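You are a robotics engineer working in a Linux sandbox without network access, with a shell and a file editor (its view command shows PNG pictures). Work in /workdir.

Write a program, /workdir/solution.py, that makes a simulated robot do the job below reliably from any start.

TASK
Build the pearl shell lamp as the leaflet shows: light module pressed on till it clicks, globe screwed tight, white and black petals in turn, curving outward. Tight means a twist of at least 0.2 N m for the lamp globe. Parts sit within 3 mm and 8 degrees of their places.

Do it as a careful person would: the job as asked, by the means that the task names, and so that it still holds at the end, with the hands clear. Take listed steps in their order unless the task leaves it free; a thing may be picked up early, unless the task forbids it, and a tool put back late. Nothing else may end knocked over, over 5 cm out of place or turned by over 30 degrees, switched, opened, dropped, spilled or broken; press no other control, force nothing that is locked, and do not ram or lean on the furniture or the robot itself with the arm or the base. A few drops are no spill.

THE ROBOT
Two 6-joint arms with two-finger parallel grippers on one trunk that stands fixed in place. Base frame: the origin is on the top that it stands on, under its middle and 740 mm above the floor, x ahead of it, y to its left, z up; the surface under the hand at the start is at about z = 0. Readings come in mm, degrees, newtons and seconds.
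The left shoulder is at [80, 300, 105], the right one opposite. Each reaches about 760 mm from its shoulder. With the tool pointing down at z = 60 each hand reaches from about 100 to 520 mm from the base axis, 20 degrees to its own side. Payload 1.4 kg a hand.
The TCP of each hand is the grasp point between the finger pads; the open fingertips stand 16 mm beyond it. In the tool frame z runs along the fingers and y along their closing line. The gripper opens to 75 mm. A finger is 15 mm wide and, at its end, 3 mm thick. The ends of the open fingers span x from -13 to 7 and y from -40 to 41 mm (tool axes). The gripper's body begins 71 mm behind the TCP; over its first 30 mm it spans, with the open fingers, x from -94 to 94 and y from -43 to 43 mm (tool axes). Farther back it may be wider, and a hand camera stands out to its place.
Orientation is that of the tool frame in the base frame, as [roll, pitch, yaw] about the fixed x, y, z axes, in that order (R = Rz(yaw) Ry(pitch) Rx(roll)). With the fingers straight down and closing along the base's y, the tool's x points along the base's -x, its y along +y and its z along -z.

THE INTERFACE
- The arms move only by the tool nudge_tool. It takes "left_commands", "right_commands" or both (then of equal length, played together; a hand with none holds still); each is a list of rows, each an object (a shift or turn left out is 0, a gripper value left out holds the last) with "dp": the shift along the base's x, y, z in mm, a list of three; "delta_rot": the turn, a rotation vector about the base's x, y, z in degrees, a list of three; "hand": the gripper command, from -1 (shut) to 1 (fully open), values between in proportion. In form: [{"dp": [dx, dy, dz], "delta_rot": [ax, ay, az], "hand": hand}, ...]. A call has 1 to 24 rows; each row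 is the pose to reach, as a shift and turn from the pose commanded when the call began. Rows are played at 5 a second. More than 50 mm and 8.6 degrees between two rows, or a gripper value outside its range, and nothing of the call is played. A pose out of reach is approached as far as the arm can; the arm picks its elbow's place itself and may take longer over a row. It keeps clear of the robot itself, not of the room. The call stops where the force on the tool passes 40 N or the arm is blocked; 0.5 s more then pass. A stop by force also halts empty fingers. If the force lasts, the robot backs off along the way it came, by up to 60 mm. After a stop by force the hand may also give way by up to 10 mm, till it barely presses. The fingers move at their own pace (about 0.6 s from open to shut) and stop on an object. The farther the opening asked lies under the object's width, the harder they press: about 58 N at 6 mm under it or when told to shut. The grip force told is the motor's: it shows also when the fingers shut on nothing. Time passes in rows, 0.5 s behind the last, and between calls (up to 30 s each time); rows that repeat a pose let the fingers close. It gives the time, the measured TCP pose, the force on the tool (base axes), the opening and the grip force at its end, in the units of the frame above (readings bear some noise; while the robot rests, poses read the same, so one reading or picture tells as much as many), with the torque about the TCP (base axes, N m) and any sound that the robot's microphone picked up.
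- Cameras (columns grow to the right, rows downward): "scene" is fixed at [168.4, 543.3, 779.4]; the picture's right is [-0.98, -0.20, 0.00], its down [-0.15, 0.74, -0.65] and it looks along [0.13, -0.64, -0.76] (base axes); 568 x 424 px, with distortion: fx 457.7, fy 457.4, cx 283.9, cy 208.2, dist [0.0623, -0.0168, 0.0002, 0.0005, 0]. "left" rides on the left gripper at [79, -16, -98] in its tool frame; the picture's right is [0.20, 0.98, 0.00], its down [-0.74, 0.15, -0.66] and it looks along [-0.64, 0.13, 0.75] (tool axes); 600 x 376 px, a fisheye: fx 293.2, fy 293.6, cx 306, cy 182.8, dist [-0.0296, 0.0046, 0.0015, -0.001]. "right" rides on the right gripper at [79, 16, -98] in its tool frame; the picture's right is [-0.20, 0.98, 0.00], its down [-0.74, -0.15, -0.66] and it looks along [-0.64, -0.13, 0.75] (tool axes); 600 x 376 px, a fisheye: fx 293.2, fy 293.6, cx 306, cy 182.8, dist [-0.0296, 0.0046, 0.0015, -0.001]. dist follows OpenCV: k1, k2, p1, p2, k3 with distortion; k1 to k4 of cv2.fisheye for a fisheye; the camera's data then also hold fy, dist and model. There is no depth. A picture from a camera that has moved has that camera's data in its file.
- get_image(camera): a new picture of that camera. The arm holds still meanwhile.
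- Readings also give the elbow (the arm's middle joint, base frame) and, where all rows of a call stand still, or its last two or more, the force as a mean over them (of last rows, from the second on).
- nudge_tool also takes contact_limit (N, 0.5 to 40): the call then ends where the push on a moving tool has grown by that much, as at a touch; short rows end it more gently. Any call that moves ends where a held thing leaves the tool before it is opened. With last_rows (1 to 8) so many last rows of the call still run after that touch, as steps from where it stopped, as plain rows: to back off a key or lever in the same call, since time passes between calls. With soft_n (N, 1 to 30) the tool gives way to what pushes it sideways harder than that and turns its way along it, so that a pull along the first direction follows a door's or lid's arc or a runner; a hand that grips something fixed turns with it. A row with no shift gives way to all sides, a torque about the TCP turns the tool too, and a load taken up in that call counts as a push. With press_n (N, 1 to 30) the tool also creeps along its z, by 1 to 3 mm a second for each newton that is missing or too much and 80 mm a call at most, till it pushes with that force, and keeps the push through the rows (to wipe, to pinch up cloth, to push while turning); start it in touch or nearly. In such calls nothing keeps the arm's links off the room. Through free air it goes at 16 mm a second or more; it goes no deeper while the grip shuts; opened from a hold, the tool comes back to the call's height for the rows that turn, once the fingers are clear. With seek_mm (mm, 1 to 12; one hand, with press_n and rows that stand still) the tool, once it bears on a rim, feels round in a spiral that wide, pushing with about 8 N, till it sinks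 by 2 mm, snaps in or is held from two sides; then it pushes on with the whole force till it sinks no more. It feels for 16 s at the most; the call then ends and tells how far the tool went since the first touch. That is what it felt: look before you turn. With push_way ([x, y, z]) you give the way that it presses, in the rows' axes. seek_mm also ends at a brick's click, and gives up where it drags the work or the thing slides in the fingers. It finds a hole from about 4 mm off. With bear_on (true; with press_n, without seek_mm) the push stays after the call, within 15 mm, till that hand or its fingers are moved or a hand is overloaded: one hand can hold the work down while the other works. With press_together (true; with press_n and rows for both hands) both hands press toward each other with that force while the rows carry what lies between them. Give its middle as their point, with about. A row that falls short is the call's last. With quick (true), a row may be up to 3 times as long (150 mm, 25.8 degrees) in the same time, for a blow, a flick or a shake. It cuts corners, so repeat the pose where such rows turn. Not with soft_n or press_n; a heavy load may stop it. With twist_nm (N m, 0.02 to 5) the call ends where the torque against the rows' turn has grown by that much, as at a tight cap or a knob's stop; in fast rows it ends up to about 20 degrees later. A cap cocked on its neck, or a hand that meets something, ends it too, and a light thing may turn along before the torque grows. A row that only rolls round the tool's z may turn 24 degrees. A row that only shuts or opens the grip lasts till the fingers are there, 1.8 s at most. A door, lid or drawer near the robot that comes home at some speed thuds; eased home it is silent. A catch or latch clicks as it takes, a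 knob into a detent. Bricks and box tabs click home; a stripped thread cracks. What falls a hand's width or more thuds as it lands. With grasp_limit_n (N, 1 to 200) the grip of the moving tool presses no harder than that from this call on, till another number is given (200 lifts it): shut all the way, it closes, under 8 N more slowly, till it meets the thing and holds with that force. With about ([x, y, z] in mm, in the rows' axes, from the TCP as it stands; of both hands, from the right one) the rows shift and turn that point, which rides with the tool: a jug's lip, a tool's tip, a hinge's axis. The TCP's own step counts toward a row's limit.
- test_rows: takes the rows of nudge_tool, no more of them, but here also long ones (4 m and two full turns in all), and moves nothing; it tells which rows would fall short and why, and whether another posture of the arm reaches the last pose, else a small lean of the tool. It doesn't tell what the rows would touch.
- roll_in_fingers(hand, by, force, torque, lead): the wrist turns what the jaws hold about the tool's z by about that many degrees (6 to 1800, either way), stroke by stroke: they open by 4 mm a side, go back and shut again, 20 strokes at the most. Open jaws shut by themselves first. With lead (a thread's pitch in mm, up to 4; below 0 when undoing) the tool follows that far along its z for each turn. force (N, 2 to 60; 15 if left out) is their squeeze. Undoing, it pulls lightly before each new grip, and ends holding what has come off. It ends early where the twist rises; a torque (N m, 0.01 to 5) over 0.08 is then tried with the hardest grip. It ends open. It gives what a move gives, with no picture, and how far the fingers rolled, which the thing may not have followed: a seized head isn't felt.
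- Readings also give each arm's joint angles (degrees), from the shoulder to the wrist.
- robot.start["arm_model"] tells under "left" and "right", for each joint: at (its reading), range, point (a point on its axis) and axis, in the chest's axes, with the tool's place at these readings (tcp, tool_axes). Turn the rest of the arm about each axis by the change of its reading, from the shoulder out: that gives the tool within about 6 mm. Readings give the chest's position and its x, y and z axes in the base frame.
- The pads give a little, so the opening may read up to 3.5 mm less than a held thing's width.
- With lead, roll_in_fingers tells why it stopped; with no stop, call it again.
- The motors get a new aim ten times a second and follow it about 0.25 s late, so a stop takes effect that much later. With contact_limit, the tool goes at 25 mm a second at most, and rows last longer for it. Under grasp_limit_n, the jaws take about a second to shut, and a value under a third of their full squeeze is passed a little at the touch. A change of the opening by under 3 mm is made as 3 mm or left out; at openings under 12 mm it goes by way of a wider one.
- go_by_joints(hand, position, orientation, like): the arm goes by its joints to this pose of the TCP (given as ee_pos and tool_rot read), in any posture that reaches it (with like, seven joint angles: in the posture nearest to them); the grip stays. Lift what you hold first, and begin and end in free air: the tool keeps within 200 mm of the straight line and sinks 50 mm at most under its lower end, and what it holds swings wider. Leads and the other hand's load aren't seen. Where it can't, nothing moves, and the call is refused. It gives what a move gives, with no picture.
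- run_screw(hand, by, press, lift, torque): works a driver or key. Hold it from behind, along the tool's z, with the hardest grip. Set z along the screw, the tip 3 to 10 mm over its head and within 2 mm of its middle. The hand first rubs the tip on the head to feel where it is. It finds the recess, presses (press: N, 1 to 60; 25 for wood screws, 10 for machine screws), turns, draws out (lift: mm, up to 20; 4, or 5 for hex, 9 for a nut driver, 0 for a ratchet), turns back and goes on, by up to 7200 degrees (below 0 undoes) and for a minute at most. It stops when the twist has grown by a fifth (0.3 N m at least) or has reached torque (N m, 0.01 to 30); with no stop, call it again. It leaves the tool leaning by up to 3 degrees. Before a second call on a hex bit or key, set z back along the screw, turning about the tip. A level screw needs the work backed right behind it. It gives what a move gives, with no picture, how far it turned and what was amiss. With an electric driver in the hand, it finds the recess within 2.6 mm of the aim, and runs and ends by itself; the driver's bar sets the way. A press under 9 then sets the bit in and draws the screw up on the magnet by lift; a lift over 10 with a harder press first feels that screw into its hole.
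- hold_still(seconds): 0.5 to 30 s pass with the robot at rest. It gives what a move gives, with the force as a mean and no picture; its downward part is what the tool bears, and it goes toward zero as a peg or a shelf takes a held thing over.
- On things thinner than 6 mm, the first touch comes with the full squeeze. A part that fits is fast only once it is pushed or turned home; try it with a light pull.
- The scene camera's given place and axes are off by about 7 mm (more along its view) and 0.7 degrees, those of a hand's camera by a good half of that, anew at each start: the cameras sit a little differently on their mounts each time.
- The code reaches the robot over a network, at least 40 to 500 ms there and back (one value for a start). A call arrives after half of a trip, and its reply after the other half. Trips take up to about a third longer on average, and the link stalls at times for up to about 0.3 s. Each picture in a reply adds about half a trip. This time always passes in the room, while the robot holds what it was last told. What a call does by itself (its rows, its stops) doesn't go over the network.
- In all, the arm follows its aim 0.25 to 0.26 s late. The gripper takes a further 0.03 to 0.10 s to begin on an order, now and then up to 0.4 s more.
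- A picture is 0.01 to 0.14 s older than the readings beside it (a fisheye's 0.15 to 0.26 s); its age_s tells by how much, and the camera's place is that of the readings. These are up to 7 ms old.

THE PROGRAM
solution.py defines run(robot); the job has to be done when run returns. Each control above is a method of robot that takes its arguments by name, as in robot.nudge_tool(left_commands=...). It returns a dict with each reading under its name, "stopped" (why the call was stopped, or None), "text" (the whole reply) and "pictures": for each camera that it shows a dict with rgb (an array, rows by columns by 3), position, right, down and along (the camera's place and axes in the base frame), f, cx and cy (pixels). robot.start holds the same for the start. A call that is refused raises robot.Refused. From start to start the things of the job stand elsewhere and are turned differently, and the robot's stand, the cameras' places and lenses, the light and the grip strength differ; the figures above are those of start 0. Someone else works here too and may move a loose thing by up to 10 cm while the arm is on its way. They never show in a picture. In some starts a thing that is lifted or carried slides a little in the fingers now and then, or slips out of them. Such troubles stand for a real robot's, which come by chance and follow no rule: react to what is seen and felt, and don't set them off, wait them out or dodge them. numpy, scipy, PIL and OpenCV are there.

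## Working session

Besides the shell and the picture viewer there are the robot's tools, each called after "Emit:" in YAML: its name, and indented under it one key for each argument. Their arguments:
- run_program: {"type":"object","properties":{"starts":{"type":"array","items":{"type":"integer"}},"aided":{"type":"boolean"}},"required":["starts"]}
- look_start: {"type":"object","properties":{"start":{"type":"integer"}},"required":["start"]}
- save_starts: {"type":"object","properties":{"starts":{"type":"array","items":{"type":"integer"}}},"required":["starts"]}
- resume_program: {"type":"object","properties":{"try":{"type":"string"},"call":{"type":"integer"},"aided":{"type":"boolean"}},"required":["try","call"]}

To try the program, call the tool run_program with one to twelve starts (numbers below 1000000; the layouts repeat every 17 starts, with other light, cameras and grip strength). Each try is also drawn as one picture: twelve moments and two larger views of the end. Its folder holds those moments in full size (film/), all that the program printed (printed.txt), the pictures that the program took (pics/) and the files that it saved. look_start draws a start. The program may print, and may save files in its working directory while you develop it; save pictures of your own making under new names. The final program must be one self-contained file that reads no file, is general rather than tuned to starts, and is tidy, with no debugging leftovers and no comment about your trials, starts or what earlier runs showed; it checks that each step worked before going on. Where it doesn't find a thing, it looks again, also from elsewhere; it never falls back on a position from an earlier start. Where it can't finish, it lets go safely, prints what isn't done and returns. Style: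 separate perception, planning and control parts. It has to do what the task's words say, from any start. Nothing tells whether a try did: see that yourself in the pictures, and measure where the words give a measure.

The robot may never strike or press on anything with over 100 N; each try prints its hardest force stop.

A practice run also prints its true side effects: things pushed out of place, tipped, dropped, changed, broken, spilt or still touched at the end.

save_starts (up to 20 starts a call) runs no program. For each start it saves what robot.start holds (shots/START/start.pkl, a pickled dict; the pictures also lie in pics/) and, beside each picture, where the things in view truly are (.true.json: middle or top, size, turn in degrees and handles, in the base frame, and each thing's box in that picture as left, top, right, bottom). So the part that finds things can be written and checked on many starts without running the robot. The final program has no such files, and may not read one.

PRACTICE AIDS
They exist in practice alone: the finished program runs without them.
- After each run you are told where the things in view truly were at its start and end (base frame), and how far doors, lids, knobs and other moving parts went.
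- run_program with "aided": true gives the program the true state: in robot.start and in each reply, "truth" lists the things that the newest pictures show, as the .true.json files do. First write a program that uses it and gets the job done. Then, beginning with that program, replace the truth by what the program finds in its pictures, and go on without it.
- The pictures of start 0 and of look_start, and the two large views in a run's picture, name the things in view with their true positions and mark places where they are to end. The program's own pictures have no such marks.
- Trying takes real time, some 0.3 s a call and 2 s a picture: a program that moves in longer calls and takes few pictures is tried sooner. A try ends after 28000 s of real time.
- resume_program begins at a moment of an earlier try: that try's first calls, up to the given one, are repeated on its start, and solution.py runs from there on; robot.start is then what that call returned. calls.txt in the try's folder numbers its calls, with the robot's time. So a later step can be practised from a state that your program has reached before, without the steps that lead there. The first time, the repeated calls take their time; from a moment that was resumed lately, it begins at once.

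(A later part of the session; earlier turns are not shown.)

View /workdir/runs/055_start215/film.png

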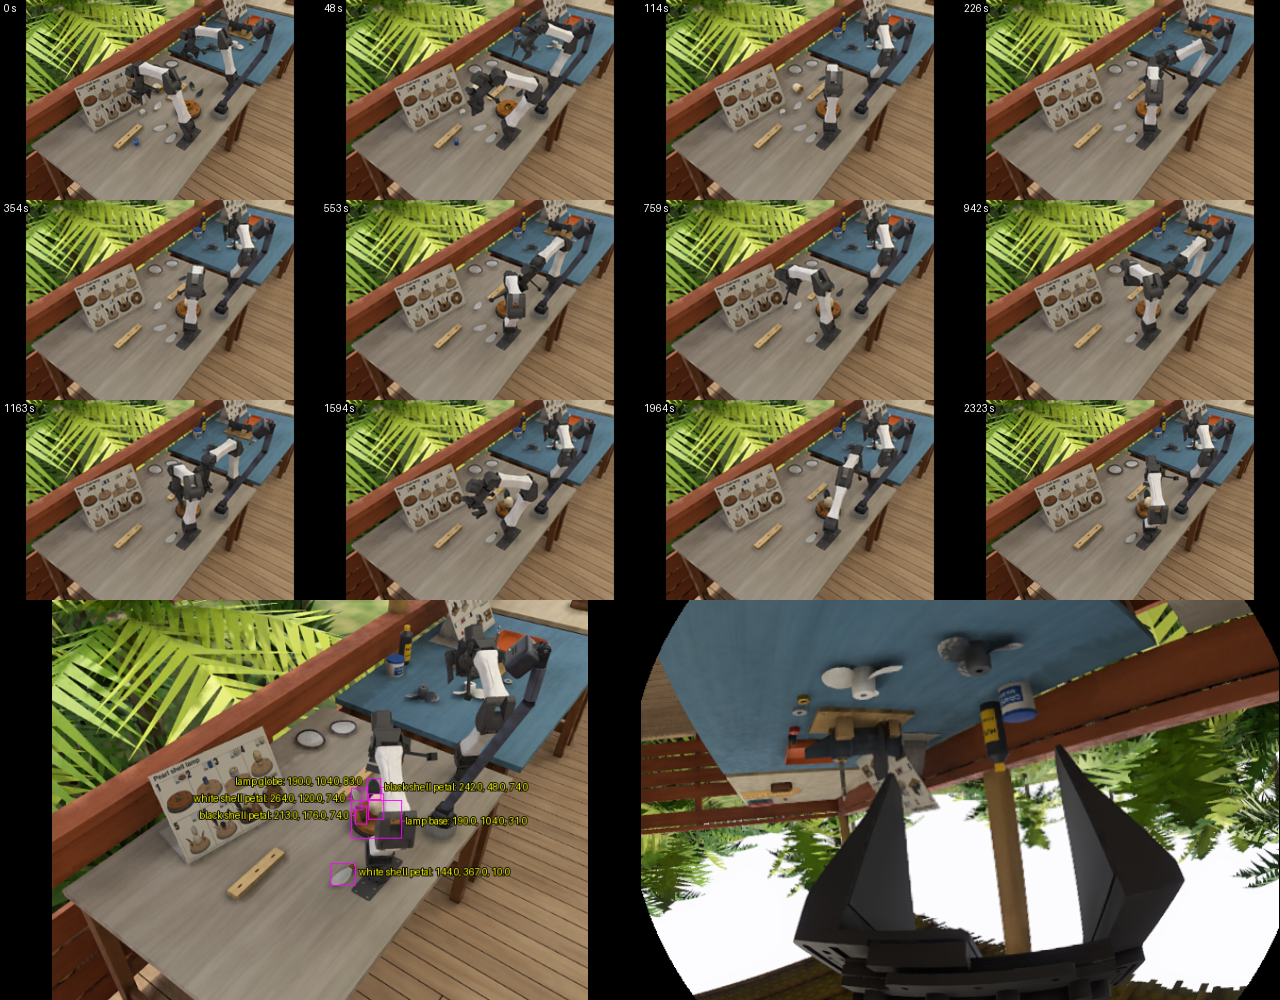

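```bash
cd /workdir && cat src/25_world.py
```

```text
# ---- the things on the table ----

WANTED = {"base": 1, "rack": 2, "globe": 1, "battery": 1, "module": 1, "white petal": 3, "black petal": 3}
BLOBS = {  # material, the height at which it shows, and the least and the most area there
    "rack": (WOOD, 15, 2500, 25000), "globe": (CREAM, 29, 1300, 12000), "battery": (BLUE, 22, 350, 5000),
    "module": (WHITE, 24, 300, 3200), "white petal": (PEARL, 10, 600, 9000), "black petal": (TEAL, 10, 500, 9000)}
PETAL_RESTS = [  # hollow side up, hollow side down, and leaning on something with the tip or the tab
    shift(z=14) @ turn("x", 109), shift(z=2.5) @ turn("x", 74) @ turn("z", 180),
    shift(z=2.5) @ turn("x", 90), shift(z=22) @ turn("x", 119), shift(z=2.5) @ turn("x", 62) @ turn("z", 180)]


def is_petal(kind):
    return kind.endswith("petal")


def resting_poses(kind):
    """The poses, about the origin, in which a part rests steadily on the table."""
    if is_petal(kind):
        return [shift(0, 50) @ rest for rest in PETAL_RESTS[:2]]
    shape = SHAPES[kind]
    lying = shift(-shape.middle[2], 0, shape.points[:, 0].max()) @ turn("y", 90)
    return [np.eye(4), lying] + [shift(z=2 * shape.middle[2]) @ turn("x", 180)] * (kind != "globe")


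def in_work_area(points):
    x, y = points[..., 0], points[..., 1]
    return (x > 0) & (x < 640) & (abs(y) < 630)


@dataclass(eq=False)
class Thing:
    kind: str
    pose: np.ndarray
    sightings: list = field(default_factory=list)
    seat: np.ndarray = None  # once it is part of the lamp, its pose in the frame of the lamp's base

    def __post_init__(self):
        self.rest = self.pose

    @property
    def shape(self):
        return SHAPES[self.kind]

    @property
    def middle(self):
        return apply(self.pose, self.shape.middle)

    @property
    def evidence(self):
        """How strongly the pictures speak for this thing; one in which it is missing speaks against it."""
        return sum(s.seen * (s.match - 0.5) * 2 for s in self.sightings)

    def doubt(self, sideways, heading_spread, height=0.0, tilt=0.0, pivot=None):
        """The covariance of the pose of this thing, given in level axes about its middle."""
        turns = 0.1 if self.kind in ("battery", "module", "globe") and abs(self.pose[2, 2]) > 0.9 else heading_spread
        spreads = [sideways, sideways, max(height, 0.1), max(tilt, 0.1), max(tilt, 0.1), turns]
        return covariance(spreads, inv(self.pose) @ shift(*(self.middle if pivot is None else pivot)))

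    def resting(self):
        """The pose in which the thing would rest, and the inverse covariance of its own about that.

        A petal may lean on something at any angle, but mostly touches the table somewhere.
        """
        if not is_petal(self.kind):
            return self.rest, inv(self.doubt(100, 60, 0.2, 0.1))
        points = apply(self.pose, self.shape.points)
        lowest = points[points[:, 2].argmin()]
        if lowest[2] > 6:
            return self.rest, inv(self.doubt(100, 60, 8, 15))
        return shift(z=-lowest[2]) @ self.pose, inv(self.doubt(100, 60, 0.7, 8, lowest))

    def settle(self):
        """Moves the pose to where the sightings agree best."""
        sightings = [s for s in self.sightings if s.good]
        places = [s.arm.tool(s.joints) @ s.arm.mount @ s.pose for s in sightings]
        for width in (1e3, 8, 4, 4) if sightings else ():
            rest, information = self.resting()
            slope = information @ unscrew(inv(self.pose) @ rest)
            for sighting, error in zip(sightings, unscrew(inv(places) @ self.pose)):
                miss = sighting.offset - sighting.weights @ error
                weighted = sighting.weights.T / (1 + miss @ miss / width ** 2)
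                information, slope = information + weighted @ sighting.weights, slope + weighted @ miss
            self.pose = self.pose @ screw(np.linalg.solve(information, slope))


@dataclass(eq=False)
class Load:
    """A part in a hand: the fingers' gap on it, its pose in the tool's frame, and that pose's covariance."""

    kind: str
    width: float
    pose: np.ndarray
    doubt: np.ndarray = field(default_factory=lambda: np.zeros((6, 6)))

    def fills(self, gap):
        return self.width - 3 < gap < self.width + 5

    def slack(self, size):
        """The covariance of a slide and a swing between the pads."""
        return covariance(size * np.array([1, 0.2, 1, 0.4, 1.5, 0.4]), inv(self.pose) @ shift(z=8))

    def best_fit(self, view, camera, search, others, wobble):
        """The part as a picture from this pose in the tool's frame shows it, even if it has swung or slid."""
        fits = []
        for swing, drop in ((0, 0), (10, 0), (-10, 0), (0, 6), (22, 0), (-22, 0), (38, 0), (-38, 0)):
            guess = inv(camera) @ shift(z=8 + drop) @ turn("y", swing) @ shift(z=-8) @ self.pose
            fits.append(sight(view, SHAPES[self.kind], guess, search, others, wobble))
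            if fits[0].quality > 0.7:
                break
        return max(fits, key=lambda fit: fit.quality + (0.35 if fit.good else 0.1) * (fit is fits[0]))

    def take_in(self, fit, camera, blur):
        miss = fit.offset - fit.weights @ unscrew(inv(camera @ fit.pose) @ self.pose)
        for size in (0.2, 1.5, 8):
            doubt = self.doubt + self.slack(size)
            spread = inv(fit.weights @ (doubt + blur) @ fit.weights.T + np.eye(6))
            if miss @ spread @ miss < 20:
                break
        gain = doubt @ fit.weights.T @ spread
        self.pose, self.doubt = self.pose @ screw(gain @ miss), doubt - gain @ fit.weights @ doubt

    def refine(self, view, camera, others=(), wobble=(0.3, 0.1)):
        """Corrects the pose by a picture taken from this pose in the tool's frame; tells whether the part was seen."""
        search = self.doubt + self.slack(1.5) + covariance(np.repeat(wobble, 3), inv(self.pose) @ camera)
        fit = self.best_fit(view, camera, search, others, wobble)
        if fit.good:
            self.take_in(fit, camera, 0)
        return fit.good

    def follow(self, view, camera, others):
        """The same for a picture from the other hand, which tells little of the part's distance."""
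        fit = self.best_fit(view, camera, self.doubt + self.slack(0.7), others, (0.2, 0.05))
        seen = fit.seen * fit.match > 0.15
        if seen:
            depth = 0.3 * np.r_[(inv(self.pose) @ camera)[:3, 3], 0, 0, 0]
            self.take_in(fit, camera, np.outer(depth, depth))
        return seen

    def swing_like(self, other):
        """Takes on another estimate's turn about the pads."""
        pads = np.array([0, 0, 8.0])
        self.pose = shift(*pads) @ make_pose(np.zeros(3), other.pose[:3, :3]) @ shift(*-apply(inv(self.pose), pads))


class Fingers:
    """The ends of both fingers, as one shape in the tool's frame."""

    def __init__(self, gap):
        self.shapes = finger_shapes(gap)
        self.points, self.middle = self.shapes[0].points[4:], np.zeros(3)

    def outline(self, eye):
        points, *rest = map(np.concatenate, zip(*(shape.outline(eye) for shape in self.shapes)))
        return [values[points[:, 2] > -36] for values in (points, *rest)]


def slot_of(seat):
    return round(heading(seat[:2, 3]) / 60) % 6


def levelled(pose):
    return shift(*pose[:2, 3]) @ turn("z", heading(pose[:, 0]))


def nearest_turn(pose, like):
    """Of the six poses in which the base looks the same, the one nearest to another."""
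    return pose @ turn("z", 60 * round(wrapped(heading(like[:, 0]) - heading(pose[:, 0])) / 60))


def hexagon_pose(view):
    """The base's pose from its ring of slots in one picture, or None."""
    marks = view.on_plane(view.slots[0], BASE_TOP)
    marks = marks[in_work_area(marks)]
    ring = apply(turn("z", np.arange(6) * 60.0), [[SLOT_RING, 0, BASE_TOP]])[:, 0]
    best, fewest = None, 2
    for one, other in itertools.permutations(marks, 2):
        if abs(norm(other - one) - SLOT_RING) < 12:
            pose = shift(*(one + other) / 2) @ turn("z", heading(other - one) - 120) @ shift(*-(ring[0] + ring[1]) / 2)
            misses = norm(apply(pose, ring)[:, None] - marks, axis=2).min(1)
            count = np.sum(np.maximum(1 - (misses / 20) ** 2, 0))
            if count > fewest + 0.3:
                best, fewest = pose, count - 0.3
    return best


def blob_guesses(view, kind, chances, tumbled):
    """For each patch of a thing's colour in a picture, the poses in which the thing might lie there."""
    material, height, least, most = BLOBS[kind]
    kin = {PEARL: [WHITE], WHITE: [BRASS, PEARL] if tumbled else [BRASS]}.get(material, [])
    mask = (cv2.blur(chances[..., [material, *kin]].sum(-1), (3, 3)) > 0.5) & (view.free > 0)
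    mask = (binary_fill_holes(mask) if material == WHITE else mask).astype(np.uint8)
    count, labels, boxes, _ = cv2.connectedComponentsWithStats(cv2.morphologyEx(mask, cv2.MORPH_OPEN, np.ones((3, 3))))
    eye = view.pose[:3, 3]
    for label in np.flatnonzero((boxes[:, 4] > 60) & (boxes[:, 4] < 40000) & (np.arange(count) > 0)):
        points = view.on_plane(view.camera.grid[labels == label], height)
        areas = norm(points - eye, axis=1) ** 3 / (eye[2] - height) / view.camera.focal.prod()
        centre = np.average(points, 0, areas)
        if not (least < areas.sum() < most and in_work_area(centre)) or norm(centre - eye) > 3 * eye[2]:
            continue
        if material == WHITE and chances[labels == label][:, WHITE].mean() < (0.03 if tumbled else 0.3):
            continue
        along = np.linalg.eigh(np.cov(points[:, :2].T, aweights=areas))[1][:, 1]
        frame = shift(*centre[:2]) @ turn("z", heading(along))
        low, high = np.percentile(apply(inv(frame), points)[:, 0], [0.5, 99.5])
        if kind == "rack":
            poses = [frame @ shift(x) for x in (low + 110, high - 110)]
        elif is_petal(kind):
            poses = [frame @ turn("z", a) @ shift(0, 56) @ rest for a in (90, -90) for rest in PETAL_RESTS]
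        elif kind == "module" and tumbled:
            away = unit((centre - eye) * [1, 1, 0])
            poses = [shift(*far * away) @ frame @ rest for far in (0, 7, 14) for rest in resting_poses(kind)[::2]]
        else:
            upright, lying, *upside_down = resting_poses(kind)
            rolled = [turn("z", a) @ shift(-5 * (kind == "globe")) @ lying for a in range(0, 360, 30)]
            rests = rolled + [upright, *upside_down] if tumbled else rolled if kind == "globe" else [upright]
            poses = list(frame @ np.array(rests))
        yield areas.sum() / norm(centre - eye), centre, poses


class World:
    """The arms' calibration and the things that have been found."""

    def __init__(self, start):
        self.arms = {side: ArmModel(side, start) for side in SIDES}
        self.things = []
        self.loads = dict.fromkeys(SIDES)
        self.mounts = []
        self.fallen = set()  # the kinds of part that may have tumbled
        self.mishaps = {side: np.zeros((0, 6)) for side in SIDES}  # the postures in which steps have failed
        self.barred = {side: np.zeros((0, 6)) for side in SIDES}  # and those that an arm could not pass

    def all(self, kind):
        return [thing for thing in self.things if thing.kind == kind]

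    def loose(self, kind):
        return [thing for thing in self.all(kind) if thing.seat is None]

    @property
    def base(self):
        return self.all("base")[0]

    @property
    def fitted(self):
        return [thing for thing in self.things if thing.seat is not None]

    @property
    def open_slots(self):
        taken = [slot_of(thing.seat) for thing in self.fitted if is_petal(thing.kind)]
        return [slot for slot in range(6) if slot not in taken]

    def move_lamp(self, pose):
        self.base.pose = levelled(pose)
        for thing in self.fitted:
            thing.pose = self.base.pose @ thing.seat

    def sight_lamp(self, view):
        """The lamp's pose by one picture, or None. It bears the arm's errors there, and so holds for moves nearby."""
        for slack in (3, 8):
            sighting = self.sight(view, self.base, self.base.doubt(slack, slack / 2, 2.0, 1.0))
            if sighting.marks >= 2 or sighting.match > 0.65 and sighting.seen + 0.2 * sighting.marks > 0.28:
                return view.pose @ sighting.pose
        return None

    def find_lamp(self, view):
        """Follows the lamp to where a picture shows it; tells whether it does."""
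        before, pose = self.base.pose, hexagon_pose(view)
        if pose is not None:
            self.move_lamp(nearest_turn(pose, before))
        pose = self.sight_lamp(view)
        self.move_lamp(before if pose is None else pose)
        return pose is not None

    def sight_fitted(self, view, thing):
        """The pose of a fitted part in the frame of its seat, or None if the picture doesn't show it."""
        lamp = self.sight_lamp(view)
        if lamp is None:
            return None
        kept, thing.pose = thing.pose, lamp @ thing.seat
        sighting = self.sight(view, thing, thing.doubt(1.5, 2, 3, 2.5))
        seat, thing.pose = thing.pose, kept
        return inv(seat) @ view.pose @ sighting.pose if sighting.good else None

    @property
    def free_ahead(self):
        """Up to where the table is free of the leaflet: at least as far as the parts lie."""
        return max([LEAFLET_FOOT] + [apply(t.pose, t.shape.points)[:, 0].max() + 15 for t in self.things])

    def missing(self):
        kinds = [thing.kind for thing in [*self.things, *self.loads.values()] if thing]
        return [kind for kind, count in WANTED.items() if kinds.count(kind) < count]

    def sight(self, view, thing, doubt, **options):
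        """Fits a thing in a picture, minding what stands before it."""
        camera = inv(view.pose)
        middle = apply(camera, thing.middle)
        load = self.loads[view.arm.side]
        others = [(SHAPES[load.kind], inv(view.arm.mount) @ load.pose)] if load else []
        for other in self.things:
            place = apply(camera, other.middle)
            apart = np.radians(angle_between(place, middle))
            if other is not thing and apart < other.shape.radius / norm(place) + thing.shape.radius / norm(middle):
                others.append((other.shape, camera @ other.pose))
        return sight(view, thing.shape, camera @ thing.pose, doubt, others, **options)

    def locate(self, thing, views, slack, wobble=(0.4, 0.12), most=99):
        """Fits a thing in the nearest pictures that show it, and sets its pose from them."""
        ranked = []
        for view in views:
            pose = view.pose
            shown = view.shows(apply(inv(pose) @ thing.pose, thing.shape.points[::3])).mean()
            if shown > 0.3 and norm(thing.middle - pose[:3, 3]) < min(700, 3.5 * pose[2, 3]):
                ranked.append((norm(thing.middle - pose[:3, 3]) / shown, len(ranked), view))
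        tilt = 1.5 * slack if is_petal(thing.kind) else 0.2 * slack
        doubt = thing.doubt(slack, 1.5 * slack if thing.kind != "rack" else 0.6 * slack, 0.5 * slack, tilt)
        thing.sightings = [self.sight(view, thing, doubt, wobble=wobble) for *_, view in sorted(ranked)[:most]]
        thing.settle()

    def find_mount(self, views):
        """Finds where a camera sits from the outline of the fingers before it."""
        arm = views[0].arm
        for spreads in ([4, 0.5], [1.5, 0.4]):
            doubt = covariance(np.repeat(spreads, 3), arm.mount)
            found = [sight(view, Fingers(view.gap), inv(arm.mount), doubt, wobble=(0.3, 0.05)) for view in views]
            self.mounts = [s for s in self.mounts if s.arm is not arm] + [s for s in found if s.good]
            self.calibrate()

    def calibrate(self):
        """Adjusts both arms' models and the things' poses together, so that all sightings agree."""
        things = [thing for thing in self.things if any(s.good for s in thing.sightings)]
        arms, size = list(self.arms.values()), len(ArmModel.SPREAD)
        pairs = [(k, s) for k, thing in enumerate(things) for s in thing.sightings if s.good]
        owners, sightings = zip(*pairs + [(-1, s) for s in self.mounts]) if pairs or self.mounts else ((), ())
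        if not sightings:
            return
        owners, joints = np.array(owners), np.array([s.joints for s in sightings])
        undo, weights = inv([s.pose for s in sightings]), np.array([s.weights for s in sightings])
        offsets, first = np.array([s.offset for s in sightings]), np.array([s.arm is arms[0] for s in sightings])
        starts = np.array([thing.pose for thing in things] + [np.eye(4)])
        rests, holds = zip(*[thing.resting() for thing in things], (np.eye(4), np.eye(6)))
        rests, holds = inv(rests), np.linalg.cholesky(holds).swapaxes(1, 2)

        def misfit(values):
            poses = starts @ screw(values[2 * size:].reshape(-1, 6))
            relative = np.zeros((len(sightings), 4, 4))
            for arm, own, chosen in zip(arms, values[:2 * size].reshape(2, size), (first, ~first)):
                arm.values = own
                in_tool = inv(arm.tool(joints[chosen])) @ poses[owners[chosen]]
                in_tool[owners[chosen] < 0] = np.eye(4)
                relative[chosen] = inv(arm.mount) @ in_tool
            misses = (weights @ unscrew(undo @ relative)[..., None])[..., 0] - offsets
            misses /= (1 + np.sum(misses ** 2, 1, keepdims=True) / 16) ** 0.35
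            priors = [(arm.values - arm.EXPECTED) / arm.SPREAD for arm in arms]
            return np.concatenate([misses.ravel(), (holds @ unscrew(rests @ poses)[..., None]).ravel(), *priors])

        values = np.concatenate([arm.values for arm in arms] + [np.zeros(6 * len(starts))])
        values = least_squares(misfit, values, x_scale="jac", ftol=1e-3, max_nfev=15).x
        misfit(values)
        for thing, step in zip(things, values[2 * size:].reshape(-1, 6)):
            thing.pose = thing.pose @ screw(step)

    def find_base(self, views):
        """Finds the base by its slots, even while the arms are not yet calibrated."""
        found = []
        for view in views:
            pose = hexagon_pose(view)
            if pose is not None:
                guess = Thing("base", pose)
                fit = sight(view, guess.shape, inv(view.pose) @ pose, guess.doubt(8, 4, 15, 4))
                if fit.marks >= 3 and fit.match > 0.5:
                    found.append((fit.marks + fit.match, view.pose @ fit.pose, view))
        if found:
            best = max(found, key=lambda find: find[0])[1]
            base = Thing("base", levelled(best))
            self.things.append(base)
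            for _, pose, view in found:
                expected = inv(view.pose) @ nearest_turn(pose, best)
                base.sightings.append(sight(view, base.shape, expected, base.doubt(2, 1, 2, 1)))

    def find(self, kinds, views, wobble=(0.4, 0.12), since=0):
        """Looks for missing things in the pictures from one on; a find has to fit in all that show its place."""
        patches = {kind: [] for kind in kinds}
        for view in views[since:]:
            chances = beliefs(view.colours(view.rgb))
            for kind in kinds:
                patches[kind] += [(*guess, view) for guess in blob_guesses(view, kind, chances, kind in self.fallen)]
        for kind in kinds:
            found = []
            for _, centre, poses, view in sorted(patches[kind], key=lambda patch: -patch[0]):
                sure = self.all(kind) + [thing for thing in found if thing.evidence > 1.5]
                if not any(self.covers(thing, centre) for thing in sure):
                    found += self.best_guess(kind, poses, view, views, wobble)
            for thing in sorted(found, key=lambda thing: -thing.evidence):
                if kind in self.missing() and not any(self.same(thing, other) for other in self.things):
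                    self.things.append(thing)

    @staticmethod
    def covers(thing, point):
        along = apply(inv(thing.pose), point)
        return abs(along[0]) < 110 and abs(along[1]) < 25 if thing.kind == "rack" else (
            norm((point - thing.middle)[:2]) < 22)

    @staticmethod
    def same(thing, other):
        """Whether a find takes the place of another thing."""
        if "rack" in (thing.kind, other.kind):
            return thing.kind == other.kind and World.covers(thing, other.middle)
        inside = norm(apply(other.pose, other.shape.skin) - thing.middle, axis=1).min() < 10
        return norm(thing.middle - other.middle) < 18 or inside and thing.kind in ("battery", "module", "globe")

    def best_guess(self, kind, poses, view, views, wobble):
        guesses = [Thing(kind, pose) for pose in poses]
        guesses.sort(key=lambda guess: -likeness(view, guess))
        for guess in guesses[:4]:
            self.locate(guess, [view], 6, wobble)
        guesses = [guess for guess in guesses[:4] if guess.evidence > 0]
        for guess in guesses:
            for slack in (6, 3):
                self.locate(guess, views, slack, wobble, most=4)
        guesses = [guess for guess in guesses if guess.evidence > 0.4]
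        return sorted(guesses, key=lambda guess: -guess.evidence * (0.5 + likeness(view, guess)))[:1]


def likeness(view, thing):
    """How well the colours in a picture suit a thing in its present pose, each material counting alike."""
    pose, shape = inv(view.pose) @ thing.pose, thing.shape
    faces = shape.facing(inv(pose)[:3, 3]) & (shape.materials != TABLE)
    if not faces.any():
        return 0.0
    materials = shape.materials[faces]
    colours = view.colours(sample(view.rgb, view.camera.project(apply(pose, shape.centres[faces]))[None])[0])
    chances = beliefs(colours, materials)[np.arange(len(materials)), materials]
    return sum(chances[materials == material].mean() for material in set(materials))
```

```bash
cd /workdir && cat src/20_vision.py
```

```text
# ======================================================================================
# PERCEPTION: colours, outlines, the arms' true poses and where the things are
# ======================================================================================

SWATCHES = np.array([  # material; log brightness, red/green and blue/green beside the table's; their spreads
    (BRASS, 0.15, 0.120, -0.420, 0.20, 0.030, 0.090), (BRASS, -0.31, 0.195, -0.700, 0.30, 0.032, 0.140),
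    (BRASS, -0.73, 0.273, -0.945, 0.20, 0.040, 0.140), (BRASS, -1.35, 0.520, -1.020, 0.24, 0.110, 0.230),
    (BLUE, -0.23, -0.177, 0.309, 0.30, 0.051, 0.060), (BLUE, -0.51, -0.343, 0.476, 0.32, 0.058, 0.050),
    (BLUE, -0.57, -0.519, 0.589, 0.30, 0.066, 0.040),
    (ORANGE, 0.13, 0.151, -0.048, 0.17, 0.041, 0.048), (ORANGE, -0.10, 0.245, -0.187, 0.17, 0.025, 0.050),
    (ORANGE, -0.28, 0.305, -0.353, 0.20, 0.022, 0.065), (ORANGE, -0.45, 0.356, -0.546, 0.22, 0.024, 0.070),
    (CREAM, 0.34, 0.009, -0.090, 0.14, 0.011, 0.023), (CREAM, 0.08, 0.037, -0.138, 0.22, 0.015, 0.027),
    (WHITE, 0.43, -0.030, 0.040, 0.12, 0.012, 0.024), (WHITE, 0.40, -0.012, -0.010, 0.11, 0.014, 0.035),
    (PEARL, 0.53, -0.074, 0.103, 0.13, 0.020, 0.016), (PEARL, 0.27, -0.062, 0.066, 0.16, 0.028, 0.022),
    (PEARL, 0.00, -0.060, 0.065, 0.16, 0.022, 0.022),
    (TEAL, -0.42, -0.135, 0.116, 0.22, 0.041, 0.053), (TEAL, -0.88, -0.240, 0.110, 0.20, 0.046, 0.040),
    (TEAL, -0.95, -0.150, 0.190, 0.17, 0.044, 0.040), (TEAL, -1.05, -0.357, 0.048, 0.18, 0.079, 0.040),
    (WOOD, 0.19, 0.099, -0.231, 0.15, 0.012, 0.022), (WOOD, 0.07, 0.082, -0.189, 0.30, 0.012, 0.021),
    (WOOD, -0.39, 0.126, -0.281, 0.20, 0.016, 0.036),
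    (DARK, -0.85, -0.044, 0.093, 0.25, 0.024, 0.032), (DARK, -1.20, -0.011, 0.052, 0.28, 0.032, 0.040),
    (TABLE, 0.00, 0.000, 0.000, 0.10, 0.010, 0.014), (TABLE, -0.25, 0.005, -0.008, 0.22, 0.016, 0.022)],
    np.float32)
STRANGE_COLOUR = 1.0  # the likelihood of a colour that belongs to no known material


def beliefs(colours, favoured=None):
    """For each colour, the chance of each material; a favoured one gets the benefit of the doubt."""
    mean, weight = SWATCHES[:, 1:4], SWATCHES[:, 4:] ** -2
    flat = colours.reshape(-1, 3)
    distance = flat ** 2 @ weight.T - 2 * flat @ (mean * weight).T + np.sum(mean ** 2 * weight, 1)
    tail = 1 / (1 + distance / 12) ** 2
    member = (SWATCHES[:, :1] == np.arange(TABLE + 1)) * np.sqrt(weight.prod(1))[:, None].astype(np.float32)
    likelihood = (tail * tail * tail * tail @ member).reshape(colours.shape[:-1] + (-1,))
    if favoured is not None:
        likelihood *= 1 + 4 * (favoured[..., None] == np.arange(TABLE + 1))
    return likelihood / (likelihood.sum(-1, keepdims=True) + STRANGE_COLOUR)


def log_colours(rgb):
    red, green, blue = np.moveaxis(np.log(rgb.astype(np.float32) + 8), -1, 0)
    return np.stack([(red + green + blue) / 3, red - green, blue - green], -1)


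def sample(image, pixels):
    pixels = pixels.astype(np.float32)
    return cv2.remap(image, pixels[..., 0], pixels[..., 1], cv2.INTER_LINEAR)


def picture_pose(picture):
    axes = np.array([picture["right"], picture["down"], picture["along"]]).T
    return make_pose(picture["position"], Rotation.from_matrix(axes).as_matrix())


def read_pose(reply, side):
    rotation = Rotation.from_euler("xyz", reply[side + "_tool_rot"], degrees=True)
    return make_pose(reply[side + "_ee_pos"], rotation.as_matrix())


class Camera:
    """A hand's fisheye camera: its lens, its useful field, and the table's colour as it shows it."""

    def __init__(self, picture):
        self.focal = np.array([picture["f"], picture["fy"]])
        self.centre = np.array([picture["cx"], picture["cy"]])
        self.bend = np.r_[np.asarray(picture["dist"])[::-1], 1]
        self.table_colour = np.array([4.68, 0.065, -0.09], np.float32)
        rows, columns = picture["rgb"].shape[:2]
        self.grid = self.rays(np.stack(np.meshgrid(np.arange(columns), np.arange(rows)), -1)).astype(np.float32)
        self.field = ((self.grid[..., 2] > 0.56) & (np.arange(rows) < 290)[:, None]).astype(np.uint8) * 255

    def project(self, points):
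        radius = np.maximum(norm(points[..., :2], axis=-1, keepdims=True), 1e-9)
        angle = np.minimum(np.arctan2(radius, points[..., 2:]), 1.5)
        return self.centre + self.focal * points[..., :2] / radius * angle * np.polyval(self.bend, angle ** 2)

    def rays(self, pixels):
        flat = (pixels - self.centre) / self.focal
        angle = bent = np.maximum(norm(flat, axis=-1, keepdims=True), 1e-9)
        for _ in range(5):
            angle = bent / np.polyval(self.bend, angle ** 2)
        return np.concatenate([flat / bent * np.sin(angle), np.cos(angle)], -1)


class ArmModel:
    """Where a hand and its camera truly are for given joint readings.

    The unknowns are six joint offsets, a shift of the arm, the sag of three joints and the camera's mount.
    """

    EXPECTED = np.r_[0, -0.1, -0.45, 0, 0, 0, 2.3, 0, 3.5, 0.85, 0.75, 0.1, 0, 0, 0, -0.3, 0.1, 0]
    SPREAD = np.r_[0.5, 0.4, 0.5, 2.5, 1.8, 3.5, 1.8, 1.5, 1.5, 0.25, 0.35, 0.3, 4, 4, 4, 0.3, 0.3, 0.3]
    MOUNT = np.array([78.5, -16.3, -97.7])

    def __init__(self, side, start):
        self.side, self.sign = side, SIDES[side]
        self.camera = Camera(start["pictures"][side])
        self.told_mount = inv(read_pose(start, side)) @ picture_pose(start["pictures"][side])
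        self.start_joints = inverse_kinematics(self.sign, read_pose(start, side))
        self.values = self.EXPECTED.copy()

    @property
    def mount(self):
        return make_pose(self.MOUNT * [1, self.sign, 1], self.told_mount[:3, :3]) @ screw(self.values[12:])

    def errors(self, joints):
        """True joint angles minus their readings."""
        lean, forearm, hand = (np.radians(np.sum(joints[..., 1:k], -1)) for k in (2, 3, 4))
        wrist = np.sin(hand)
        elbow = 0.7 * np.sin(forearm - 0.24) + 0.3 * wrist
        shoulder = 0.6 * (np.sin(lean) + elbow)
        sag = np.stack([shoulder, elbow, wrist], -1) * self.values[9:12]
        return self.values[:6] + np.concatenate([0 * sag[..., :1], sag, 0 * sag[..., :2]], -1)

    @property
    def origin(self):
        """The arm's shift; where the arm starts, its readings put the tool about right."""
        read, true = link_poses(self.sign, self.start_joints + [0 * self.values[:6], self.values[:6]])[-1][:, :3, 3]
        return shift(*(self.values[6:9] + read - true))

    def links(self, joints):
        origin = self.origin
        return [origin @ pose for pose in link_poses(self.sign, joints + self.errors(joints))]

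    def tool(self, joints):
        return self.links(joints)[-1]

    def joints_for(self, tool):
        joints = inverse_kinematics(self.sign, inv(self.origin) @ tool)
        return joints - self.errors(joints - self.errors(joints))


class View:
    """One picture of a hand's camera."""

    def __init__(self, arm, picture, gap):
        self.arm, self.camera, self.gap = arm, arm.camera, gap
        self.rgb = cv2.GaussianBlur(np.ascontiguousarray(picture["rgb"]), (0, 0), 0.7)
        self.joints = inverse_kinematics(arm.sign, picture_pose(picture) @ inv(arm.told_mount))
        self.free = self.camera.field.copy()

    @property
    def pose(self):
        return self.arm.tool(self.joints) @ self.arm.mount

    def mask_fingers(self):
        between = np.linspace(0, 1, 5)[:, None, None]
        cover = np.zeros_like(self.free)
        for finger in finger_shapes(self.gap):
            rings = apply(inv(self.arm.mount), finger.points).reshape(-1, 4, 3)
            for upper, lower in zip(rings, rings[1:]):
                pixels = self.camera.project(upper + between * (lower - upper)).reshape(-1, 2)
                cv2.fillConvexPoly(cover, cv2.convexHull(np.round(pixels).astype(np.int32)), 255)
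        self.free[cv2.dilate(cover, np.ones((5, 5), np.uint8)) > 0] = 0

    def even_light(self):
        """Takes out shade and bright patches, going by the table around each place."""
        colours = self.colours(self.rgb[2::4, 2::4])
        table = (norm(colours[..., 1:], axis=2) < 0.035) & (abs(colours[..., 0] + 0.15) < 0.45)
        table = (table & (self.free[2::4, 2::4] > 0)).astype(np.float32)
        shade = cv2.GaussianBlur(table * colours[..., 0], (0, 0), 7) / (cv2.GaussianBlur(table, (0, 0), 7) + 0.05)
        gain = np.exp(-cv2.resize(shade, self.rgb.shape[1::-1]))[..., None]
        self.rgb = np.clip((self.rgb + np.float32(8)) * gain - 7.5, 0, 255).astype(np.uint8)

    def colours(self, rgb):
        return log_colours(rgb) - self.camera.table_colour

    def on_plane(self, rays, height):
        """Where rays of this camera meet a level plane; far away for those that don't."""
        pose = self.pose
        rays = rays @ pose[:3, :3].T
        return pose[:3, 3] + rays * (height - pose[2, 3]) / np.minimum(rays[..., 2:], -1e-3)

    def shows(self, points):
        """Which of these points, given in the camera's frame, are in the picture and clear of the hand."""
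        return sample(self.free, self.camera.project(points)[None])[0] == 255

    @cached_property
    def slots(self):
        """The rays to dark marks on an orange ground, and the marks' areas."""
        red = self.rgb[..., 0].astype(np.float32)
        ground = cv2.morphologyEx(red, cv2.MORPH_CLOSE, np.ones((19, 19), np.uint8))
        count, labels, boxes, _ = cv2.connectedComponentsWithStats((red < 0.6 * ground).astype(np.uint8))
        marks = []
        for label, (left, top, width, height, area) in enumerate(boxes):
            window = np.s_[top - 4:top + height + 4, left - 4:left + width + 4]
            if not 8 <= area <= 900 or min(left, top) < 4 or self.free[window].min() == 0:
                continue
            near, gap, far = (cv2.dilate((labels[window] == label).astype(np.uint8), np.ones((k, k), np.uint8)) > 0
                              for k in (3, 5, 7))
            around = self.colours(self.rgb[window][far & ~gap])
            if np.mean(beliefs(around)[:, ORANGE] > 0.3) < 0.75:
                continue
            light, dark = np.median(red[window][far & ~gap]), np.percentile(red[window][labels[window] == label], 40)
            weight = np.clip(((light - red[window]) / max(light - dark, 1) - 0.2) / 0.6, 0, 1) * near
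            rows, columns = np.indices(weight.shape)
            size = max(weight.sum(), 1)
            marks.append([left - 4 + np.sum(weight * columns) / size, top - 4 + np.sum(weight * rows) / size, size])
        marks = np.reshape(marks, (-1, 3))
        return self.camera.rays(marks[:, :2]), marks[:, 2]

    @cached_property
    def lights(self):
        """The rays to small yellow marks."""
        _, red, blue = np.moveaxis(self.colours(self.rgb), -1, 0)
        yellow = (blue < -0.4) & (red < 0.05 - 0.2 * blue) & (self.free > 0)
        _, _, boxes, centres = cv2.connectedComponentsWithStats(yellow.astype(np.uint8))
        return self.camera.rays(centres[(boxes[:, 4] > 6) & (boxes[:, 4] < 200)])


def learn_table_colour(views):
    """Sets the colour that a camera's pictures are compared with."""
    colours = []
    for view in views:
        x, y, _ = np.moveaxis(view.on_plane(view.camera.grid[::4, ::4], 0), -1, 0)
        table = (view.free[::4, ::4] > 0) & (x > 80) & (x < 470) & (abs(y) < 500)
        colours.append(log_colours(view.rgb[::4, ::4][table]))
    colours, camera = np.concatenate(colours), views[0].camera
    for width in (0.2, 0.07):
        alike = norm((colours - camera.table_colour) * [0.2, 1, 1], axis=1) < width
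        if alike.any():
            camera.table_colour = np.median(colours[alike], 0)


# ---- fitting a shape's outline in one picture ----

def covariance(spreads, frame):
    """The covariance of a thing's pose, from spreads along and about the axes of a frame within the thing."""
    rotation = frame[:3, :3]
    lever = np.cross(frame[:3, 3], rotation.T).T * np.pi / 180
    carry = np.block([[rotation, lever], [np.zeros((3, 3)), rotation]]) * spreads
    return carry @ carry.T


def find_edges(view, pixels, normals, materials, reach):
    """How far along each normal its material ends, and how clear that is (0 to 1).

    Petals mirror what is around them, so a white one also ends where it gets warmer, a black one where it gets lighter.
    """
    offsets = np.arange(-np.ceil(reach) - 3.5, np.ceil(reach) + 3.6, 0.5)
    track = pixels[:, None] + offsets[:, None] * normals[:, None]
    colours = view.colours(sample(view.rgb, track))
    belief = np.take_along_axis(beliefs(colours, materials[:, None]), materials[:, None, None], 2)[..., 0]
    bright, warm = colours[..., 0], colours[..., 1] - colours[..., 2]
    shiny = (np.clip(1 - warm / 0.55, 0, 1) * (bright > -0.9) * (materials[:, None] == PEARL)
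             + np.clip(np.minimum(-0.7 - 2.5 * bright, 3 - 3 * warm), 0, 1) * (materials[:, None] == TEAL))
    total = np.cumsum(np.pad([belief, shiny], ((0, 0), (0, 0), (1, 0))), 2)
    mean = (total[..., 5:] - total[..., :-5]) / 5
    drop = np.maximum(mean[..., :-8] - mean[..., 8:], 0).max(0)
    change = (colours[:, 8:-4] - colours[:, 4:-8]) * [1, 2, 2]
    contrast = norm(change * np.exp(colours[:, 6:-6, :1]), axis=2)
    free = cv2.erode(sample(view.free, track), np.ones((1, 7), np.uint8))[:, 6:-6] == 255
    offsets = offsets[6:-6]
    best = 1 + np.argmax((drop * np.sqrt(contrast) * free * np.exp(-0.5 * (offsets / reach) ** 2))[:, 1:-1], 1)
    rows = np.arange(len(best))
    before, peak, after = (np.sqrt(drop[rows, best + k]) * contrast[rows, best + k] for k in (-1, 0, 1))
    fine = np.clip(0.25 * (before - after) / np.minimum(before - 2 * peak + after, -1e-6), -0.4, 0.4)
    return offsets[best] + fine, np.clip(2.5 * drop[rows, best] - 0.4, 0, 1) * free[rows, best]


@dataclass(eq=False)
class Sighting:
    """What one picture tells of a thing's pose in the camera's frame."""

    arm: ArmModel
    joints: np.ndarray
    pose: np.ndarray
    weights: np.ndarray = field(default_factory=lambda: np.zeros((6, 6)))
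    offset: np.ndarray = field(default_factory=lambda: np.zeros(6))
    seen: float = 0.0  # the share of the outline that is in view
    match: float = 0.0  # the share of that which was found
    marks: int = 0  # how many of the base's slots or of the module's lights were found

    @property
    def quality(self):
        return max(self.match * min(self.seen / 0.25, 1), min(self.marks / 5, 1))

    @property
    def good(self):
        return self.quality > 0.5


def unhidden(points, pose, others):
    """Which points of a shape at this pose lie behind none of the other shapes."""
    hidden = np.zeros(len(points), bool)
    for other, other_pose in others:
        hidden |= other.hides(inv(other_pose)[:3, 3], apply(inv(other_pose) @ pose, points))
    return ~hidden


def outline_terms(view, shape, pose, reach, others):
    """Points of the outline, the ways out of it, how far out the edges were found, and how clearly."""
    points, steps, outward, materials = shape.outline(inv(pose)[:3, 3])
    if len(points) < 8:
        return None
    visible = view.shows(apply(pose, points)) & unhidden(points, pose, others)
    if visible.sum() < 8:
        return None
    points, steps, outward, materials = points[visible], steps[visible], outward[visible], materials[visible]
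    placed = apply(pose, points)
    pixels = view.camera.project(placed)
    normals = unit(view.camera.project(apply(pose, points + 0.1 * outward)) - pixels)
    offsets, clarity = find_edges(view, pixels, normals, materials, reach)
    found = view.camera.rays(pixels + offsets[:, None] * normals) @ pose[:3, :3]
    misses = view.camera.focal[0] * np.sum(outward * (found - unit(placed) @ pose[:3, :3]), 1)
    lengths = norm(view.camera.project(apply(pose, points + steps)) - pixels, axis=1)
    return points, outward, misses, clarity, np.minimum(lengths / 5, 1), visible.mean()


def slot_terms(view, pose, reach):
    """The same for the middles of those of the base's slots that show in full, with two ways for each."""
    points = apply(turn("z", np.arange(6) * 60.0), [[SLOT_RING, 0, BASE_TOP]])[:, 0]
    (found, areas), focal, terms = view.slots, view.camera.focal[0], []
    for point, offset in zip(points, points - inv(pose)[:3, 3]):
        ray = unit(offset)
        area = SLOT_AREA * -ray[2] * (focal / norm(offset)) ** 2 / np.sinc(np.arccos(found[:, 2]) / np.pi)
        misses = focal * (found @ pose[:3, :3] - ray)[(areas > 0.85 * area) & (areas < 1.2 * area + 8)]
        if len(misses) and norm(misses, axis=1).min() < reach:
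            across = unit(np.cross(ray, UP))
            terms += [np.r_[point, way, way @ misses[norm(misses, axis=1).argmin()]]
                      for way in (across, np.cross(ray, across))]
    terms = np.reshape(terms, (-1, 7))
    return terms[:, :3], terms[:, 3:6], terms[:, 6]


def light_terms(view, pose, reach):
    """The same for the ring of lights on the module's top, with one way for each."""
    eye, found = inv(pose)[:3, 3], view.lights @ pose[:3, :3]
    outward = unit((eye + found * (LIGHT_HEIGHT - eye[2]) / np.minimum(found[:, 2:], -0.1)) * [1, 1, 0])
    points = LIGHT_RING * outward + LIGHT_HEIGHT * UP
    ways, misses = unit(np.cross(np.cross(UP, outward), points - eye)), found - unit(points - eye)
    near = (view.camera.focal[0] * norm(misses, axis=1) < reach) & (found[:, 2] < -0.1)
    return points[near], ways[near], view.camera.focal[0] * np.sum(ways * misses, 1)[near]


MARK_TERMS = {SHAPES["base"]: slot_terms, SHAPES["module"]: light_terms}


def sight(view, shape, expected, doubt, others=(), wobble=(0.4, 0.12)):
    """Fits a shape near its expected pose in the camera's frame; doubt is that pose's covariance."""
    sighting = Sighting(view.arm, view.joints, expected)
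    focal, eye = view.camera.focal[0], inv(expected)
    moves = np.c_[np.tile(np.eye(3), (2, 1)), np.cross(shape.points[[0, -1], None], np.eye(3)).reshape(6, 3) / 57.3]
    spread = np.sqrt(np.max(np.sum(moves @ doubt * moves, 1)))
    reach = np.clip(1.5 * spread * focal / norm(shape.middle - eye[:3, 3]), 3, 16)
    prior = inv(doubt)
    for reach in [r for r in reach * 0.65 ** np.arange(5) if r > 2.8] + [2.5, 2.5]:
        pose = sighting.pose
        terms = outline_terms(view, shape, pose, reach, others)
        if terms is None:
            return Sighting(view.arm, view.joints, expected)
        points, ways, misses, clarity, share, sighting.seen = terms
        sighting.match = np.average((clarity > 0.3) & (abs(misses) < 1.5), weights=share + 1e-6)
        weights, swell = clarity * share / 0.7 ** 2, np.ones(len(points))
        if shape in MARK_TERMS:
            more = MARK_TERMS[shape](view, pose, reach + 1.5)
            more = [values[unhidden(more[0], pose, others)] for values in more]
            points, ways, misses = (np.concatenate(pair) for pair in zip((points, ways, misses), more))
            sighting.marks = len(np.unique(more[0], axis=0))
            weights = np.r_[weights / (1 + min(sighting.marks, 5)), np.full(len(more[0]), 25.0)]
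            swell = np.r_[swell, 0 * more[2]]
        scale = focal / norm(apply(pose, points), axis=1)[:, None]
        slopes = np.c_[ways * scale, np.cross(points, ways) * scale * np.pi / 180, swell]
        pull = np.r_[prior @ unscrew(inv(pose) @ expected), 0]
        stiffness = block_diag(prior, 1 / 0.45 ** 2)
        step = np.zeros(7)
        for width in (reach, reach / 2, reach / 3):
            weighted = slopes.T * weights / (1 + ((misses - slopes @ step) / width) ** 2) ** 2
            step = np.linalg.solve(weighted @ slopes + stiffness, weighted @ misses + pull)
        sighting.pose = pose @ screw(step[:6])
    information, slope = weighted @ slopes, weighted @ (misses - slopes[:, :6] @ step[:6])
    share = information[:6, 6] / (information[6, 6] + stiffness[6, 6])
    information, slope = information[:6, :6] - np.outer(share, information[6, :6]), slope[:6] - share * slope[6]
    blur = inv(np.eye(6) + information @ covariance(np.repeat(wobble, 3), eye))
    values, axes = np.linalg.eigh((blur @ information + (blur @ information).T) / 2)
    roots = np.sqrt(np.maximum(values, 1e-6))
    sighting.weights, sighting.offset = (axes * roots).T, axes.T @ blur @ slope / roots * (values > 1e-6)
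    return sighting
```

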